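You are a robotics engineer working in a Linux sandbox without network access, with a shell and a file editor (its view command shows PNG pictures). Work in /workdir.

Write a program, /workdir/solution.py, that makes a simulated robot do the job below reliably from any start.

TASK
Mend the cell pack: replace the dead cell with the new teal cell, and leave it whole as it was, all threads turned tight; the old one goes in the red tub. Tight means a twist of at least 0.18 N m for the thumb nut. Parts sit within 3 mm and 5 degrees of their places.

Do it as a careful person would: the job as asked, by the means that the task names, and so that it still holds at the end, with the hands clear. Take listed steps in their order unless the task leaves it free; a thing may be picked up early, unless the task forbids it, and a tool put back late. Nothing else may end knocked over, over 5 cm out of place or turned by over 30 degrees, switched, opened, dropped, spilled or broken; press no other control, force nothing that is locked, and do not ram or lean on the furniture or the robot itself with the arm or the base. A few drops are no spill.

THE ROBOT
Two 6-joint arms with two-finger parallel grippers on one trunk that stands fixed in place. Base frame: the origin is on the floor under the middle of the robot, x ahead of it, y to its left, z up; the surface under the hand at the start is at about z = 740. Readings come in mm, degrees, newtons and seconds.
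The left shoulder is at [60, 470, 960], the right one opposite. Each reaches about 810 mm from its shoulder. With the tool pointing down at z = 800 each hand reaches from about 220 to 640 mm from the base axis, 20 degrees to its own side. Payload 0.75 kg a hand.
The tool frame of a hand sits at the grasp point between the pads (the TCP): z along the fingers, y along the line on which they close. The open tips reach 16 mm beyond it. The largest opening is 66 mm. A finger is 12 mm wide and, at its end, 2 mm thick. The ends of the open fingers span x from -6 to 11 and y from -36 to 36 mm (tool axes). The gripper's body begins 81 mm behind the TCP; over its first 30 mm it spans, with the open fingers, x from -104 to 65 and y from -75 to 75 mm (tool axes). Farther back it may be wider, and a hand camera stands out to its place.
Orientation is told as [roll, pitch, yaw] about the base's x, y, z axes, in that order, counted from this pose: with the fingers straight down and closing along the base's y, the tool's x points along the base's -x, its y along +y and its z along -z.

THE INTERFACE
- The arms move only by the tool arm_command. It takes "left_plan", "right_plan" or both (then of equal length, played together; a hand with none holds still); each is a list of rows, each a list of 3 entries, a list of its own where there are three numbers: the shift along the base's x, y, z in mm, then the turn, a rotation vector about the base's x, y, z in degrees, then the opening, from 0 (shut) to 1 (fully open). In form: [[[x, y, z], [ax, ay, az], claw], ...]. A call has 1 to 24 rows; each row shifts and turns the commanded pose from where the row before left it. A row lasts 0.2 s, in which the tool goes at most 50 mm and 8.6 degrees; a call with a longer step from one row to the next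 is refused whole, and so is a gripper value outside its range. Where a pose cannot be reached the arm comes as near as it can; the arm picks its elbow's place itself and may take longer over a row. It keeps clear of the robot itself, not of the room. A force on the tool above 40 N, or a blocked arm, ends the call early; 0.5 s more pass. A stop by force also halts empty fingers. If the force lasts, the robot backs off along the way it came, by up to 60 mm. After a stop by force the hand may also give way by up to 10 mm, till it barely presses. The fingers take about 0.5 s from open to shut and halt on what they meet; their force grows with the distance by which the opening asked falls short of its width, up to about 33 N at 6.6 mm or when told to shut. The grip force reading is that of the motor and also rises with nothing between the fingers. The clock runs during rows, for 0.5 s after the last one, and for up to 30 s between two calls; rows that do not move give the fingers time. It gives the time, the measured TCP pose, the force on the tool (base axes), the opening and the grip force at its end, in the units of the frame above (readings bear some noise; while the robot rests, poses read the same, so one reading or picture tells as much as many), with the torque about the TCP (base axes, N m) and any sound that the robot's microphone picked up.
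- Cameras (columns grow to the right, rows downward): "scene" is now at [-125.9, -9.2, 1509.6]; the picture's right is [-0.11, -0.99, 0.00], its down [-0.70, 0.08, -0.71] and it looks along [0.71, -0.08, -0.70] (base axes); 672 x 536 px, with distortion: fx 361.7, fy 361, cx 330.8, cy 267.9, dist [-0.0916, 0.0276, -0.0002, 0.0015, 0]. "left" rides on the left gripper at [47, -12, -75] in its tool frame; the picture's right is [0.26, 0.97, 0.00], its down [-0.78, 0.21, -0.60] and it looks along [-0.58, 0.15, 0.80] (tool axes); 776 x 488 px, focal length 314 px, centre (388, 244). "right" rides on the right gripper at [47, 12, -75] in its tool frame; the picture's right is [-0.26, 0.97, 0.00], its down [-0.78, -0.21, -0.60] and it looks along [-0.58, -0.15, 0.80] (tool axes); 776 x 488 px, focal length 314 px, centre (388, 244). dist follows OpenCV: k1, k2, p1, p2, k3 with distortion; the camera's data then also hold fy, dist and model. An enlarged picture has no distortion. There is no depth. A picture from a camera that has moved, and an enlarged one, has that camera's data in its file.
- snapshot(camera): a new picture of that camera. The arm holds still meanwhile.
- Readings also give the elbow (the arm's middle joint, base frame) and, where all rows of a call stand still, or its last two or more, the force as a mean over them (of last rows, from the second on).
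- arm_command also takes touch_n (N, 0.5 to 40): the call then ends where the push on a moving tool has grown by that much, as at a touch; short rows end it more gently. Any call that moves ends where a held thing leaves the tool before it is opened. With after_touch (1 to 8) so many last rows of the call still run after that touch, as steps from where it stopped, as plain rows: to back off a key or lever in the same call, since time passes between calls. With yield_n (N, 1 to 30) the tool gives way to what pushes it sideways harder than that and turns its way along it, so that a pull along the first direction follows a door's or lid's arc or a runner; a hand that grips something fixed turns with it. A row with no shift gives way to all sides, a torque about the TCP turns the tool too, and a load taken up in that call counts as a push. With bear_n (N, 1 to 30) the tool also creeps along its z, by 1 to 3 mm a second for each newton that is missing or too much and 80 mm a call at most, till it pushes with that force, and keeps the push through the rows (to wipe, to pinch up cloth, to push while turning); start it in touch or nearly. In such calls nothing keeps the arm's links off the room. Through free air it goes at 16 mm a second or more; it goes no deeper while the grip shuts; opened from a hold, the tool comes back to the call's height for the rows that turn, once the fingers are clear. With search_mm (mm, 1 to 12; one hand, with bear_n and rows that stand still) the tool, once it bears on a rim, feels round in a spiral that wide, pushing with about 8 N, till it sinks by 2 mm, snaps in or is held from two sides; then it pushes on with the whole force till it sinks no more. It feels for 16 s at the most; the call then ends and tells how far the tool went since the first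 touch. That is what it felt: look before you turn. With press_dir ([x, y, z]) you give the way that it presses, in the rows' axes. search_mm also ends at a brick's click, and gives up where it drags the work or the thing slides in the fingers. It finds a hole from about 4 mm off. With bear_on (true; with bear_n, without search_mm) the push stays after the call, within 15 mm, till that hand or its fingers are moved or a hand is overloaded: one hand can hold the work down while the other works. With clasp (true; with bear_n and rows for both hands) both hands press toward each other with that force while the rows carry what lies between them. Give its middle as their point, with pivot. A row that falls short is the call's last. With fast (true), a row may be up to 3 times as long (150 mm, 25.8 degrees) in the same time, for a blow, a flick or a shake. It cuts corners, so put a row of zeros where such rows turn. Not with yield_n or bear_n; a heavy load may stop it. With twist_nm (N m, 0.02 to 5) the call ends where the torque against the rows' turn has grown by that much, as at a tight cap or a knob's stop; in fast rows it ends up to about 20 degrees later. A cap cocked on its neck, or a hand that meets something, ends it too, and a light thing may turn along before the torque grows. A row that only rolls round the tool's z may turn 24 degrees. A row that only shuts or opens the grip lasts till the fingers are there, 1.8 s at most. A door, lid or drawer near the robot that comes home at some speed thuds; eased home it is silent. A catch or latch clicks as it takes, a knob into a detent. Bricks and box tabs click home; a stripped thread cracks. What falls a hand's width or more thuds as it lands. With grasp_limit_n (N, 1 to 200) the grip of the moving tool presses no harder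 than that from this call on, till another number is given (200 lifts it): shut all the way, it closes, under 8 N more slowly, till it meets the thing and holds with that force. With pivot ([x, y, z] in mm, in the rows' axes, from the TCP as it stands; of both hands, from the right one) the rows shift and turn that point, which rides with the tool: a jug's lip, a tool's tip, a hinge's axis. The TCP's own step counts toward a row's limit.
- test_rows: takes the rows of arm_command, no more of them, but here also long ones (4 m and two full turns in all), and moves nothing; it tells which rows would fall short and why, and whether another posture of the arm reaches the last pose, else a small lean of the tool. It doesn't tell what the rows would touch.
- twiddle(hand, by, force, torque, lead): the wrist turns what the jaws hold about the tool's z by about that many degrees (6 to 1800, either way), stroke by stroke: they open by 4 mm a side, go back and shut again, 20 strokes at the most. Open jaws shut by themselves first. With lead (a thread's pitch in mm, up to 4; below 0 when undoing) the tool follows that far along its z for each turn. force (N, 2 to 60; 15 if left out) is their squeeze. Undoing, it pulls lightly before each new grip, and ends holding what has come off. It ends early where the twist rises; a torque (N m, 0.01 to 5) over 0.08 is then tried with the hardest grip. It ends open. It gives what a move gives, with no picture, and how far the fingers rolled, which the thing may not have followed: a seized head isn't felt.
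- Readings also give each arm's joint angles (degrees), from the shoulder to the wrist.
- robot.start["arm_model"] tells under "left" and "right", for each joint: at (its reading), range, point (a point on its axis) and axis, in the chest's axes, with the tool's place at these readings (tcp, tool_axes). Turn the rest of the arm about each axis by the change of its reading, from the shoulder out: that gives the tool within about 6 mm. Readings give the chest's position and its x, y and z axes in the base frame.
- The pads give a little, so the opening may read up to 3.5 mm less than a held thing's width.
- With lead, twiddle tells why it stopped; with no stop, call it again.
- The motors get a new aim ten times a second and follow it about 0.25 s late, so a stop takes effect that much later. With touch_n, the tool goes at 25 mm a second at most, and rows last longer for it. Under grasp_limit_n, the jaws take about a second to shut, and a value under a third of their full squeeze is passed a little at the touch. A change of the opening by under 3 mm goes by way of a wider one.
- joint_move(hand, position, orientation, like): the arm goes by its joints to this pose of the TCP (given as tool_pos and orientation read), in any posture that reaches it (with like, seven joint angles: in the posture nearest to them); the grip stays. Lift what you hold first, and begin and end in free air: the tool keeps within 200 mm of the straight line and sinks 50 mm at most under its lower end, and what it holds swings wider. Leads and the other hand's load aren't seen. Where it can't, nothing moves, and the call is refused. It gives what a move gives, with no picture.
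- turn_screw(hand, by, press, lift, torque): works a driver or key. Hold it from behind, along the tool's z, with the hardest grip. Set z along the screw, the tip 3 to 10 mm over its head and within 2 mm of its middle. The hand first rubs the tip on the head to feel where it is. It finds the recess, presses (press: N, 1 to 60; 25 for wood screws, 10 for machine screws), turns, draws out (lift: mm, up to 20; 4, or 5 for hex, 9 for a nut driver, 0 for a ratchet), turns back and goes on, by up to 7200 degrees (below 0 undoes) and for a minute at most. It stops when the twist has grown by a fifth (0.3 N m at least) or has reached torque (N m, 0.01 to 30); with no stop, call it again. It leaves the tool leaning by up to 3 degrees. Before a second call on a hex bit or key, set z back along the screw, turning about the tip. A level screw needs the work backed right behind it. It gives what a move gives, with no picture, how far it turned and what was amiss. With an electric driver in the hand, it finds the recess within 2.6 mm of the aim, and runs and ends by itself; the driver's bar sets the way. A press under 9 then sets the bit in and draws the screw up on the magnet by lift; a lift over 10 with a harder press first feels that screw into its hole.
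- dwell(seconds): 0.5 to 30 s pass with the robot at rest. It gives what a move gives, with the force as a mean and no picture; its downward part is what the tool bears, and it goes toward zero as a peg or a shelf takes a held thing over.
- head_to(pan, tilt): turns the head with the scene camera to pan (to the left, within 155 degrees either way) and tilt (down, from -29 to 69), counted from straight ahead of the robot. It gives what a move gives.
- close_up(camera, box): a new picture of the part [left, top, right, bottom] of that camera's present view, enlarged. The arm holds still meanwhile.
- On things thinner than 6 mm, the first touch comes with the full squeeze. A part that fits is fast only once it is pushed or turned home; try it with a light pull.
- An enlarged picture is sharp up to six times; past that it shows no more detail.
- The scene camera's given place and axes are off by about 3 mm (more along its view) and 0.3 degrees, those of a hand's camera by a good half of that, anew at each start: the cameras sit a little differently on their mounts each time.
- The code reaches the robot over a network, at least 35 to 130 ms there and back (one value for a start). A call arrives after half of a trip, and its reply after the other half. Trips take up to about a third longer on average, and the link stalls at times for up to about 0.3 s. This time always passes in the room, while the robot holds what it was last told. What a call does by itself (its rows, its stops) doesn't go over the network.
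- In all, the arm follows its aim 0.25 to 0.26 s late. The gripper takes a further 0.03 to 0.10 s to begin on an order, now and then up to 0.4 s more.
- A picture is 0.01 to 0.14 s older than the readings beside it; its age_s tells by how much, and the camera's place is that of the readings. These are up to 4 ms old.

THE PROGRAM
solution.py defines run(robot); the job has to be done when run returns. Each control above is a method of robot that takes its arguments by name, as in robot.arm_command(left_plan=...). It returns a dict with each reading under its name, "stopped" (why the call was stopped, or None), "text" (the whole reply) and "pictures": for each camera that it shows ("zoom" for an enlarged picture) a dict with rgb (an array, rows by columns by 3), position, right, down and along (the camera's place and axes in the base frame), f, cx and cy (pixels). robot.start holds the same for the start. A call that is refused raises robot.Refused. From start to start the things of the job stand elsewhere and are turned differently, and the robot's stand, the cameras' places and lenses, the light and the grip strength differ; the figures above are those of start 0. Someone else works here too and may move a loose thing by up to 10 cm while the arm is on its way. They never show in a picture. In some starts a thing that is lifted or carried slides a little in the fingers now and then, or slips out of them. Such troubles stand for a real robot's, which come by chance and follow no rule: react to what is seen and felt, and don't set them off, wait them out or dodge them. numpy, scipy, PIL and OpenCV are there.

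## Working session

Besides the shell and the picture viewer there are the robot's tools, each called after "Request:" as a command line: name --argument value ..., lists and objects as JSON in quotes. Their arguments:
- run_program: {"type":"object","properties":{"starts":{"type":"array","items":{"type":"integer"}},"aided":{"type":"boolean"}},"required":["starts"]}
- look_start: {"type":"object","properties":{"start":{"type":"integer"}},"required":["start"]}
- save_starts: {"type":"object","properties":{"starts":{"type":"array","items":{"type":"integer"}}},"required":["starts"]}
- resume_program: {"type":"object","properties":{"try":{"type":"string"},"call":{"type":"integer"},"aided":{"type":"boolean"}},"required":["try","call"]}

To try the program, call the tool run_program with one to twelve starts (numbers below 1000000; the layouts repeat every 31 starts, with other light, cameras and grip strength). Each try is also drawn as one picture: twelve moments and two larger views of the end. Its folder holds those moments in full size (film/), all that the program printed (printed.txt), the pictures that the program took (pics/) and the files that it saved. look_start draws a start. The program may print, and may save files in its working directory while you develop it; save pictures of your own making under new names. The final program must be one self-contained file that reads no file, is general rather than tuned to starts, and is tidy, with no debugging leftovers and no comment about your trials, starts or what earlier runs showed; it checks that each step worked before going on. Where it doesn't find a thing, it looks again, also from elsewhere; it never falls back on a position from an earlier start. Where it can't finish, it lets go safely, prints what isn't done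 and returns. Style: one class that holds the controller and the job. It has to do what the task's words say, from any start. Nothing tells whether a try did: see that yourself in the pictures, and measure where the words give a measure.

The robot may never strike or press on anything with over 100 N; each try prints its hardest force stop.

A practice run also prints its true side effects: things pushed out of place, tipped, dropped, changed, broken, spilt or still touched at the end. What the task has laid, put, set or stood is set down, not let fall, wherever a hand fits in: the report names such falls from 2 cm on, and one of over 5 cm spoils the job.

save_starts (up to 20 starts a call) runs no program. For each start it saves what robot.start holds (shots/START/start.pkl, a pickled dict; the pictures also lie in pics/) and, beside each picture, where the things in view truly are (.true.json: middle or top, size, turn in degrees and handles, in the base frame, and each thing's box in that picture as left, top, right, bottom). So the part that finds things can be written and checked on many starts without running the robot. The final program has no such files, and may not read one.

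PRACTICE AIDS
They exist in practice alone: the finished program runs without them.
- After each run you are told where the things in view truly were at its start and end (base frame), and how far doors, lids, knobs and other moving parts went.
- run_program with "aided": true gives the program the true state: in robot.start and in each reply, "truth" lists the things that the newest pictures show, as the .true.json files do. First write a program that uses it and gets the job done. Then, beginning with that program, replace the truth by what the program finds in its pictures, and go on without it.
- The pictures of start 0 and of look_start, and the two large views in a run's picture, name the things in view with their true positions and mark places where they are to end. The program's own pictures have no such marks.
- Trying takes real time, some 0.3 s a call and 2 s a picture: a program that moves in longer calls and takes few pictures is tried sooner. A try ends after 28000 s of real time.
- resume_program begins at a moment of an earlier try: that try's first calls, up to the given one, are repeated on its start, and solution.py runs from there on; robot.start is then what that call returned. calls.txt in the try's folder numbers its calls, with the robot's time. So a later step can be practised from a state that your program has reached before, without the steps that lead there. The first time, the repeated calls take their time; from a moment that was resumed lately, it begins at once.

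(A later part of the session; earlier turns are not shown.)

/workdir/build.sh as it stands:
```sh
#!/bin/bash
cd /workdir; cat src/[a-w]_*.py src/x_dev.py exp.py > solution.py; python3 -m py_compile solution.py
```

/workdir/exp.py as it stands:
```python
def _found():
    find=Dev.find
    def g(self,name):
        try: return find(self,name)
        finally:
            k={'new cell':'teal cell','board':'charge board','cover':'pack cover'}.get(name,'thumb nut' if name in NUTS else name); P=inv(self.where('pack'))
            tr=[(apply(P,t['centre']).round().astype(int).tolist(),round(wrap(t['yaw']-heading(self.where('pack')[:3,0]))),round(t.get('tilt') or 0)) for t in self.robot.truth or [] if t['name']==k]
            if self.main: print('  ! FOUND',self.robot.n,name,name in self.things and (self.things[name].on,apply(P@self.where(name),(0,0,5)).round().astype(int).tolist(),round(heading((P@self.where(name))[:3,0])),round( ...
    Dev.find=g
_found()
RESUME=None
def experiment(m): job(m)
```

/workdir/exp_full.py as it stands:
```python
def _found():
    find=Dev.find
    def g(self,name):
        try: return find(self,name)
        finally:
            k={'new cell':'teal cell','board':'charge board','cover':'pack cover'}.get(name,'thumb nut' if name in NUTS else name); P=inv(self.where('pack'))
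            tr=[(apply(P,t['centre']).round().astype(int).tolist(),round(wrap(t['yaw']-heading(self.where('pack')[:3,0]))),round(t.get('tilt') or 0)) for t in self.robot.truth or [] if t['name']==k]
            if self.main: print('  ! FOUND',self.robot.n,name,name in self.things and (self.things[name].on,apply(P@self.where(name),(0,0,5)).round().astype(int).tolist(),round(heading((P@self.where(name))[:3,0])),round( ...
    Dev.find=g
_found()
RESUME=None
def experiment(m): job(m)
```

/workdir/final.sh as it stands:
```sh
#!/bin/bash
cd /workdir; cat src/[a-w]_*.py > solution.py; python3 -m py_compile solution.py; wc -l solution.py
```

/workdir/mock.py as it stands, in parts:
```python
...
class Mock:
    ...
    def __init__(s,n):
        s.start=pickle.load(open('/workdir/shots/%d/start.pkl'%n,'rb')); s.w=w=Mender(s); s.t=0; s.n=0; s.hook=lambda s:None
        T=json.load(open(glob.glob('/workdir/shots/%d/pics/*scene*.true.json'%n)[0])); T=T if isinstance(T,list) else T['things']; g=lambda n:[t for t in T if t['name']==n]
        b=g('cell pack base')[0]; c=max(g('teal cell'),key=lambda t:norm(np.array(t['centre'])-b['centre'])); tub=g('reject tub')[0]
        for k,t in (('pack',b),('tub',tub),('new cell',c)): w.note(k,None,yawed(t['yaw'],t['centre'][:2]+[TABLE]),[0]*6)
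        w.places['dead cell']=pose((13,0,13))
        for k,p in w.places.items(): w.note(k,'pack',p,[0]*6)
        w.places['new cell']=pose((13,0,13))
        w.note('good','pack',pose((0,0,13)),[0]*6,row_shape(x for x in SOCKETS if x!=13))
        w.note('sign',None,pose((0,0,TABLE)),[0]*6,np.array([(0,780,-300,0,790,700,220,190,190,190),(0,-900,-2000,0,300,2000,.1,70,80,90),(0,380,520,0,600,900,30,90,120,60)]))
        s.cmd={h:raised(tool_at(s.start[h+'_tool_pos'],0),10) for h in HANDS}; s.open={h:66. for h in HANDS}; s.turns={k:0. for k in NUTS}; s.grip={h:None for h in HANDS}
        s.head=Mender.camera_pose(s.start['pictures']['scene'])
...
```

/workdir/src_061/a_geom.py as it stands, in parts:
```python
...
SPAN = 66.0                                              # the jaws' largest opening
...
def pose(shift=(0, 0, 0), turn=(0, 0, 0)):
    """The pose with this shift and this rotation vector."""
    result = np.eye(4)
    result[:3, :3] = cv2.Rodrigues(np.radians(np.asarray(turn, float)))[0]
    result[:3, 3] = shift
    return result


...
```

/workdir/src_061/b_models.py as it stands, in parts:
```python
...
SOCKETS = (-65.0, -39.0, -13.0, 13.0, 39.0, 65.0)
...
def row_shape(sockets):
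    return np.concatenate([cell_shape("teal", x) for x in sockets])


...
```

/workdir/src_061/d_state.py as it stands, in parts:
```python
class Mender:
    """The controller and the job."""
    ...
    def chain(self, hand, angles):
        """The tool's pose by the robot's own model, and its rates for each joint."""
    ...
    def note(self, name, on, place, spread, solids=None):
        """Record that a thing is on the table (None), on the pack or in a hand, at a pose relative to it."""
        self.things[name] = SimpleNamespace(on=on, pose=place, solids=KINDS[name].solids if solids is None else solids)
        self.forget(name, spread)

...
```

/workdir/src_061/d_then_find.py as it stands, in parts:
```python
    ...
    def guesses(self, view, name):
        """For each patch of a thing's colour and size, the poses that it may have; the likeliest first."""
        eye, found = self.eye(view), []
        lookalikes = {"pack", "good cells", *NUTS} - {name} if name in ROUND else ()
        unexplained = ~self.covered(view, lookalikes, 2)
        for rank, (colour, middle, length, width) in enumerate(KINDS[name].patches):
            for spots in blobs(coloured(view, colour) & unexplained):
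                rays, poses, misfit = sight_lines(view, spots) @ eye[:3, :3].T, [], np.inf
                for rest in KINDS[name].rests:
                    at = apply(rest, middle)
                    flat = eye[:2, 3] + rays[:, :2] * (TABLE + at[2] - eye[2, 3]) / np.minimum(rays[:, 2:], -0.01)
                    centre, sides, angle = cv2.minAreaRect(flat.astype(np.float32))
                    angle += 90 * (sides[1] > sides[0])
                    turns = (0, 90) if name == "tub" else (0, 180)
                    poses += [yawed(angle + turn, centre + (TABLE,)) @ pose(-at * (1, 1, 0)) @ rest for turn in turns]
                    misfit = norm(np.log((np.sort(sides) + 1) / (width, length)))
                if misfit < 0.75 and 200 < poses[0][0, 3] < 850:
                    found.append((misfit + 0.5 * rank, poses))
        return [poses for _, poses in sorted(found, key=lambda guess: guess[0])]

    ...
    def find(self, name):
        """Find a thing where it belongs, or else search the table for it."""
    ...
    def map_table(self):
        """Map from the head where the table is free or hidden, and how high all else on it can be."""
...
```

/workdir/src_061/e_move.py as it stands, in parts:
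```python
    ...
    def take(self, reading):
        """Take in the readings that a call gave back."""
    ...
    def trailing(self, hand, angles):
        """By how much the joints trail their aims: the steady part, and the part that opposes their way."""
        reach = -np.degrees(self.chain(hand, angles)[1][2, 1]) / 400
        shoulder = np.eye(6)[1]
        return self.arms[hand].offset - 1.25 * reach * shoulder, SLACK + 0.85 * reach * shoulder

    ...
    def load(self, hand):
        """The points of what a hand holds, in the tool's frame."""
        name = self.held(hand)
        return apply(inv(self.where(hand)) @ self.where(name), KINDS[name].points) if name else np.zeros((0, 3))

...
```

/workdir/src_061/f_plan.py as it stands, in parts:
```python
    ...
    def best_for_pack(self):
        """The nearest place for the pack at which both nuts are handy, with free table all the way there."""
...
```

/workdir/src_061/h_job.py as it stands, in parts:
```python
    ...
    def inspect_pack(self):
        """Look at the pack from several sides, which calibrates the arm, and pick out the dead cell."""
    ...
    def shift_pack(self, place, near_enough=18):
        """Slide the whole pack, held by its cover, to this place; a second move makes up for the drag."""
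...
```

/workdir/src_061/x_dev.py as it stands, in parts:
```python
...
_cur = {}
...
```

View /tmp/a.png

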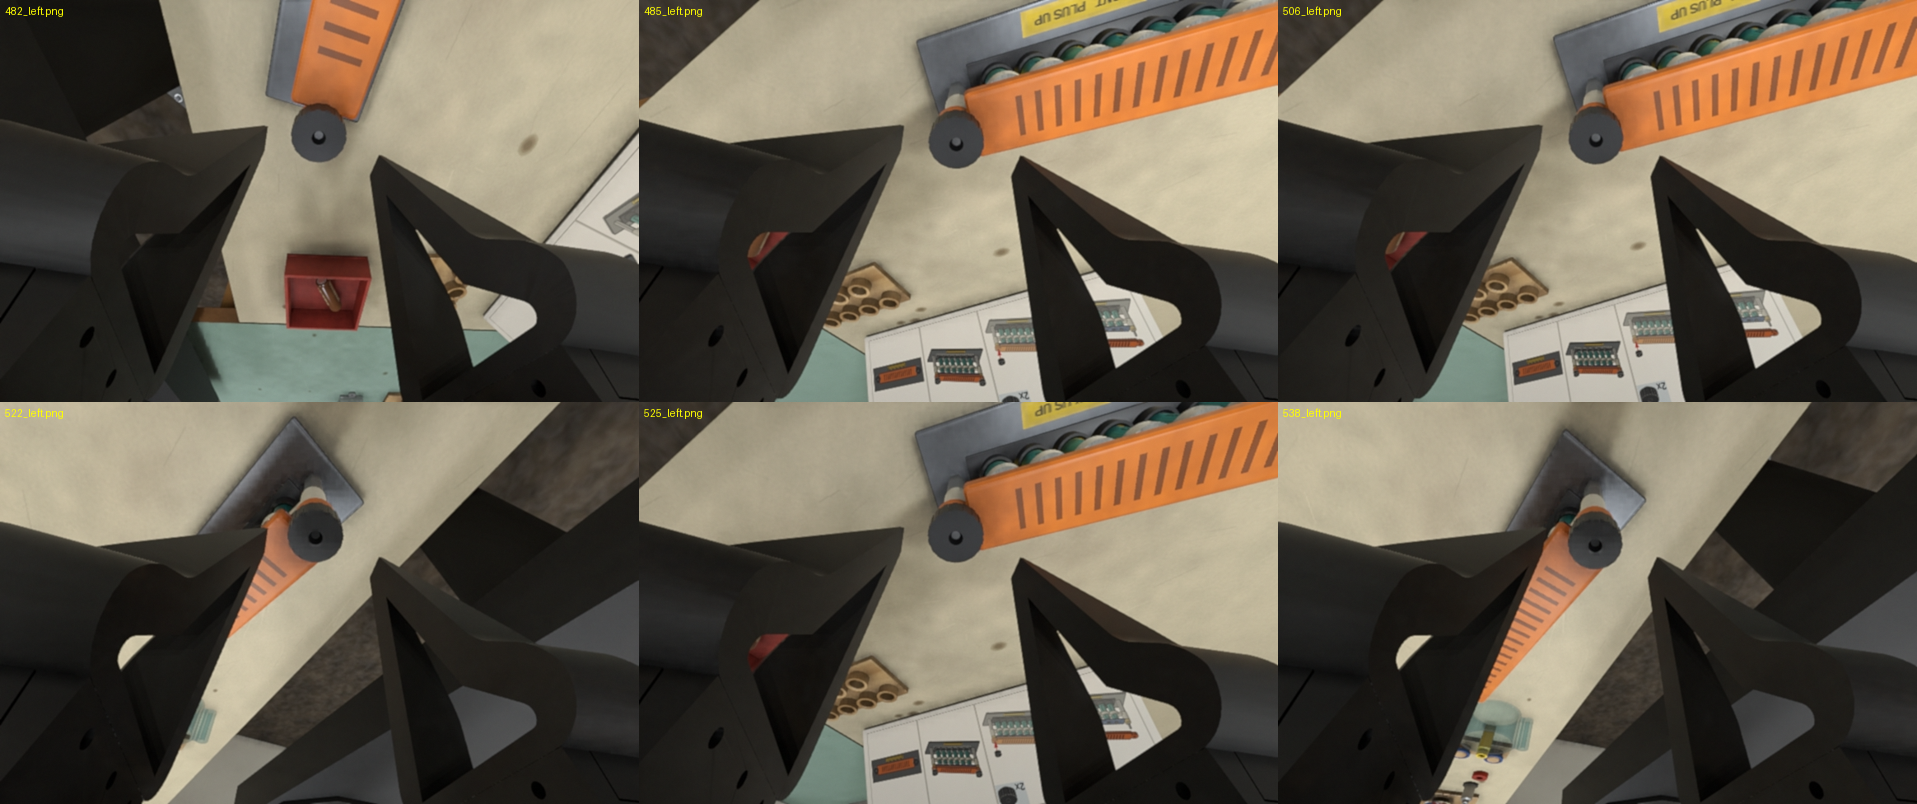

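```bash
cd /workdir && cat exp_measure.py; cat runs/056_start1038/printed.txt | head -60; tail -2 runs/062_start2022/calls.txt; sed -n 85,108p src/x_dev.py
```

```text
def experiment(m):
    h=m.main; arm=m.arms[h]; out=_cur['out']
    def tr(name):
        m.robot.snapshot(camera=h); T=m.robot.truth; p=m.where(name)[:3,3]
        base=[t for t in T if t['name']=='cell pack base'][0]
        nut=[t for t in T if t['name']=='thumb nut' and norm(np.array(t['centre'])[:2]-p[:2])<40][0]
        return nut['yaw']-base['yaw']
    for name in NUTS:
        m.reach_for_nut(name); m.roll(h,40,60,12)
        goal = m.where("pack") @ tool_at(m.places[name][:3, 3] + (0, 0, 21), heading(-(inv(m.where("pack")) @ m.where(h))[:3, 0]))
        m.descend(h,goal); m.relax(h); free=[]
        for a in range(57,-1,-3): m.roll(h,40,a,2); free.append(m.reading[h+'_moment'][2])
        n0=tr(name); m.grip(h,0); m.roll(h,0,75,12); n1=wrap(tr(name)-n0); j1=arm.angles[5]*arm.sense; rows=[]
        for a in range(72,-4,-3):
            m.roll(h,0,a,2); rows.append((arm.angles[5]*arm.sense,m.reading[h+'_moment'][2]-np.mean(free)))
        n2=wrap(tr(name)-n0); rows=np.array(rows); rows[:,0]+=n2-rows[-1,0]
        use=rows[:,0]<35; k=np.polyfit(*rows[use].T,1)
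        print(name,'free %.2f+-%.2f'%(np.mean(free),np.std(free)),'undone',n1,'back to',n2,'twist at the angle left: %.2f, slope %.4f'%(k[1],k[0]),'at>50: %.2f'%rows[rows[:,0]>50,1].mean(),rows[-8:,1].round(2),file=out)
        m.relax(h); m.grip(h,44); m.rise(h); m.confirm(m.look(h),'pack')
first nut free 0.04+-0.02 undone 64.0 back to -2.0 twist at the angle left: 0.55, slope -0.0086 at>50: 0.09 [0.36 0.45 0.44 0.43 0.51 0.53 0.55 0.56]
second nut free 0.01+-0.03 undone 74.0 back to 7.0 twist at the angle left: 0.33, slope -0.0045 at>50: 0.07 [0.16 0.28 0.22 0.28 0.32 0.28 0.27 0.25]
510 1053.4 s snapshot
511 1058.3 s arm_command
_traced('best_for_pack', lambda m, a, r: (gap(r, m.where('pack')).round(),))
_traced('dip', lambda m, a, r: (m.off_place(m.held(a[0]))[:5],))
_traced('rub', lambda m, a, r: (m.off_place(m.held(a[0]))[:5],))
_traced('tealness', lambda m, a, r: ['%d:%.2f' % (len(x), np.median(x) if x else 0) for x in r])
_traced('roll', lambda m, a, r: (_inpack(m, a[0]), 'J6 %.0f' % m.arms[a[0]].angles[5], 'Mz', m.reading[a[0] + '_moment'][2], 'o', m.reading[a[0] + '_opening']))
_traced('move', lambda m, a, r: (m.reading[a[0] + '_contact_force'], gap(a[1][-1], m.where(a[0])).round(1), gap(a[1][-1], a[1][0])[:2].round()) if isinstance(a[1], list) else None)
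def job(m, first=0, last=99):
    for i, (text, *step) in enumerate(m.steps()):
        if first <= i < last: m.mark_step(i, text); m.persist(*step)
def run(robot):
    import sys; out=_cur['out']=sys.stdout; sys.stdout=open('log.txt','w',buffering=1)
    if RESUME:
        m = Dev.__new__(Dev); d = '/workdir/runs/' + RESUME[0]
        n = min((int(f.split('_')[-1][:-4]) for f in _glob.glob(d + '/state_*.pkl')), key=lambda n: abs(n - RESUME[1]))
        m.__dict__.update(_pk.load(open(d + '/state_%d.pkl' % n, 'rb'))); m.robot = _Count(robot, RESUME[1])
        if n != RESUME[1]: m.__dict__.update(_pk.load(open(d + '/views/%04d.pkl' % RESUME[1], 'rb'))[2])
        for k, t in m.things.items():
            if k in KINDS: t.solids = KINDS[k].solids
    else:
        m = Dev(_Count(robot))
    try: experiment(m)
    except Exception as e: _tb.print_exc(file=sys.stdout); print('EXC',repr(e),file=out)
    m.mark('end'); _pk.dump(m.robot.log, open('moves.pkl', 'wb')); print('cpu', _time.process_time())
    sys.stdout.close(); sys.stdout=out
```

```bash
cd /workdir && tail -32 runs/056_start1038/solution.py | head -16; sed -n 1,70p src/x_dev.py
```

```text
        m = Dev.__new__(Dev); d = '/workdir/runs/' + RESUME[0]
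        n = min((int(f.split('_')[-1][:-4]) for f in _glob.glob(d + '/state_*.pkl')), key=lambda n: abs(n - RESUME[1]))
        m.__dict__.update(_pk.load(open(d + '/state_%d.pkl' % n, 'rb'))); m.robot = _Count(robot, RESUME[1])
        if n != RESUME[1]: m.__dict__.update(_pk.load(open(d + '/views/%04d.pkl' % RESUME[1], 'rb'))[2])
        for k, t in m.things.items():
            if k in KINDS: t.solids = KINDS[k].solids
    else:
        m = Dev(_Count(robot))
    try: experiment(m)
    except Exception as e: _tb.print_exc(file=sys.stdout); print('EXC',repr(e),file=out)
    m.mark('end'); _pk.dump(m.robot.log, open('moves.pkl', 'wb')); print('cpu', _time.process_time())
    sys.stdout.close(); sys.stdout=out
RESUME=('054_start1038',470)
def experiment(m):
    h=m.main; arm=m.arms[h]; out=_cur['out']
    def tr(name):

# ======== development hooks
import pickle as _pk, time as _time, os as _os, glob as _glob, traceback as _tb
from PIL import Image as _Im
np.set_printoptions(precision=2, suppress=True, linewidth=200)
def wrap(angle): return (angle + 180) % 360 - 180
class _Count:
    def __init__(s, r, n=0): s._r = r; s.n = n; s.start = r.start; s.Refused = r.Refused; s.truth = None; s.log = []
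    def __getattr__(s, k):
        f = getattr(s._r, k)
        def g(**kw):
            s.n += 1
            if s.n > 1100 or _time.process_time() > 900: raise TimeoutError('dev limit')
            r = f(**kw)
            if r.get('truth'): s.truth = r['truth']
            extra = [l for l in r['text'].split('\n') if not l.startswith(('t:', 'left_', 'right_', 'chest', 'head pan', 'left joints', 'right joints', 'taken', 'stops so far', 'stopped in')) and 'times; it has' not in l]
            if extra or r['stopped']: print('  !', s.n, k, r['stopped'], extra)
            return r
        return g
_fit = fit
_cur = {}
def fit(view, expected, doubt, trace):
    t = _time.process_time(); r = _fit(view, expected, doubt, trace); m = _cur['m']
    if r is None: print('  fit', m.robot.n, view.camera, _cur.get('name'), 'None')
    else: print('  fit', m.robot.n, view.camera, _cur.get('name'), '%.0f %.2f' % (r.merit, r.share), '' if r.doubt is doubt[0] else 'WIDE', own_gap(r.frame, expected).round(1))
    T = r.frame if r else expected; mk = trace(T, 4)
    im = np.clip(view.smooth, 0, 255).astype(np.uint8).copy(); sc = 1
    if len(mk.points):
        p = pixels(view, apply(T, mk.points)); e, ok = find_edges(view, T, mk, 2.5); d = norm(e - p, axis=1)
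        for a, o, dd in zip(p, ok, d): cv2.circle(im, tuple(np.round(a * 16).astype(int)), 12, (0, 255, 0) if o and dd < 1.2 else (255, 0, 255), -1, cv2.LINE_AA, 4)
    _os.makedirs('fits', exist_ok=True); _Im.fromarray(im).save('fits/%04d_%s.jpg' % (m.robot.n, str(_cur.get('name')).replace(' ', '_')), quality=88)
    return r
class Dev(Mender):
    def learn(self, view, name, *a):
        _cur['name'] = name; _cur['m'] = self
        return Mender.learn(self, view, name, *a)
    def dump(self):
        d = {k: v for k, v in self.__dict__.items() if k != 'robot'}
        d['reading'] = {k: v for k, v in d['reading'].items() if k != 'pictures'}
        return d
    def make_view(self, camera, picture):
        _os.makedirs('views', exist_ok=True)
        p = dict(picture); p['rgb'] = cv2.imencode('.png', np.asarray(p['rgb']))[1]
        _pk.dump((camera, p, {k: v for k, v in self.dump().items() if k not in ('head', 'clutter', 'ground')}, self.robot.truth), open('views/%04d.pkl' % self.robot.n, 'wb'))
        return Mender.make_view(self, camera, picture)
    def mark(self, tag):
        print('MARK', tag, self.robot.n, 't', self.reading['t']); _pk.dump(self.dump(), open('state_%d.pkl' % self.robot.n, 'wb'))
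    def command(self, hand, aims, **o):
        r = Mender.command(self, hand, aims, **o); a = self.arms[hand]
        self.robot.log.append((self.robot.n, hand, _cur.get('mode'), len(aims), a.aim.copy(), a.angles.copy(), a.offset.copy()))
        return r
    def settle(self, hand, goal, *a, **k):
        n = self.robot.n; e = gap(goal, self.where(hand)); _cur['mode'] = 'settle'; F = norm(self.reading[hand + '_contact_force'])
        r = Mender.settle(self, hand, goal, *a, **k); _cur['mode'] = None
        print('  settle', n, self.robot.n - n, e[:3].round(1), gap(goal, self.where(hand)).round(1), 'F %.0f %.0f' % (F, norm(self.reading[hand + '_contact_force']))); return r
    def show(self, h, tag=''):
        r = self.reading; T = inv(self.where('pack')) @ self.where(h); a = self.arms[h]
        print(tag, self.robot.n, r['t'], 'in pack', T[:3, 3], 'z', T[:2, 2] * 57.3, 'yaw %.1f' % heading(-T[:3, 0]), 'F', r[h + '_contact_force'], r[h + '_moment'], 'o', r[h + '_opening'], r[h + '_grip_force'], 'lag', self.lag(h))
    def truth(self, *names):
        for t in self.robot.truth or []:
            if t['name'] in names: print('   truth', t['name'], t.get('centre'), t['yaw'], t.get('tilt'), t.get('foot_top_z'))
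    def recover(self, mishap):
        w = '>'.join(f.name for f in _tb.extract_tb(mishap.__traceback__) if f.name not in ('g', 'persist'))
        import sys; print('  ! AT', self.robot.n, w); print(self.robot.n, mishap, w, file=_cur['out'])
        return Mender.recover(self, mishap)
    def mark_step(self, i, text):
        self.at = i; self.mark('%d %s' % (i, text))
def _traced(name, fmt):
    f = getattr(Mender, name)
    def g(self, *a, **k):
```

Request:
save_starts --starts '[2022]'

```text
shots/2022: start.pkl, pics/000_scene.true.json, pics/000_right.true.json, pics/000_left.true.json
```

```bash
cd /workdir && cat > exp_after.py <<'E'
RESUME=None
START=2022
_init=Mender.__init__
def _late(self, robot):
    now=robot.start; robot.start=_pk.load(open('/workdir/shots/%d/start.pkl'%START,'rb'))
    _init(self, robot); self.take(robot.dwell(seconds=0.5))
    for hand, arm in self.arms.items():
        arm.aim = arm.angles + self.trailing(hand, arm.angles)[0]; arm.sent = self.chain(hand, arm.aim)[0]
        arm.claw = min(self.reading[hand+'_opening']/SPAN,1)
Mender.__init__=_late
_measure=experiment
def experiment(m):
    m.note("pack", None, pose(), [1] * 6)
    m.note("good cells", "pack", pose((0, 0, 13)), [0.01] * 6, row_shape(SOCKETS))
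    for name, place in m.places.items(): m.note(name, "pack", place, [0.01] * 6)
    for name in ("pack", "tub"): m.find(name)
    m.map_table(); m.main='left'
    try: m.inspect_pack()
    except Mishap as e: print(e, file=_cur['out'])
    m.shift_pack(m.best_for_pack())
    _measure(m)
E
cat exp_measure.py exp_after.py > exp.py; ./build.sh; echo built
```

```text
built
```

Request:
resume_program --try "062_start2022" --call 511 --aided true

```text
start 2022: the program ran to its end; ended at 1243 s after 161 calls; force stops 0; side effects: none; picture: runs/064_start2022/film.png
truly, at the start (base frame, mm): cell pack base middle [401.0, 105.0, 794.0], turned -102.0 degrees; teal cell middle [414.0, 169.0, 785.0], turned -102.0 degrees; teal cell middle [409.0, 143.0, 785.0], turned -102.0 degrees; teal cell middle [404.0, 118.0, 785.0], turned -102.0 degrees; teal cell middle [484.0, -93.0, 772.0], turned -130.0 degrees; teal cell middle [393.0, 67.0, 785.0], turned -102.0 degrees; teal cell middle [388.0, 42.0, 785.0], turned -102.0 degrees; cell spacer middle [401.0, 105.0, 805.0], turned -102.0 degrees; charge board middle [401.0, 105.0, 823.0], turned -102.0 degrees; pack cover middle [401.0, 105.0, 832.0], turned -102.0 degrees; thumb nut middle [420.0, 199.0, 844.0], turned -102.0 degrees; thumb nut middle [382.0, 11.0, 844.0], turned -102.0 degrees; dead cell middle [398.0, 93.0, 785.0], turned -102.0 degrees; red tub top [382.0, -228.0, 744.0], turned -90.0 degrees; reject tub middle [382.0, -228.0, 757.0], turned -90.0 degrees; cell holder middle [537.0, -228.0, 750.0], turned -90.0 degrees
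truly, at the end (base frame, mm): cell pack base middle [379.0, 136.0, 794.0], turned -102.0 degrees; teal cell middle [392.0, 199.0, 785.0], turned -102.0 degrees; teal cell middle [387.0, 174.0, 785.0], turned -102.0 degrees; teal cell middle [382.0, 148.0, 785.0], turned -102.0 degrees; teal cell middle [377.0, 123.0, 785.0], turned -134.0 degrees; teal cell middle [371.0, 97.0, 785.0], turned -102.0 degrees; teal cell middle [366.0, 72.0, 785.0], turned -102.0 degrees; cell spacer middle [380.0, 136.0, 805.0], turned -102.0 degrees; charge board middle [379.0, 136.0, 823.0], turned -102.0 degrees; pack cover middle [379.0, 135.0, 832.0], turned -102.0 degrees; thumb nut middle [398.0, 230.0, 844.0], turned 169.0 degrees; thumb nut middle [360.0, 42.0, 844.0], turned -157.0 degrees; dead cell middle [389.0, -230.0, 753.0], turned 23.0 degrees; red tub top [382.0, -228.0, 744.0], turned -90.0 degrees; reject tub middle [382.0, -228.0, 757.0], turned -90.0 degrees; cell holder middle [537.0, -228.0, 750.0], turned -90.0 degrees
no cell looks dead
first nut free 0.03+-0.02 undone 60.0 back to -8.0 twist at the angle left: 0.44, slope -0.0082 at>50: 0.05 [0.34 0.34 0.41 0.45 0.41 0.48 0.47 0.48]
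second nut free 0.02+-0.03 undone 73.0 back to -1.0 twist at the angle left: 0.37, slope -0.0088 at>50: 0.06 [0.2  0.2  0.22 0.28 0.3  0.33 0.35 0.39]
```

```bash
cd /workdir && cp exp_full.py exp.py && ./final.sh && md5sum solution.py final_061.py runs/062_start2022/solution.py
```

```text
1835 solution.py
d54cd44c979932170b429cd866b72507  solution.py
d54cd44c979932170b429cd866b72507  final_061.py
d54cd44c979932170b429cd866b72507  runs/062_start2022/solution.py
```

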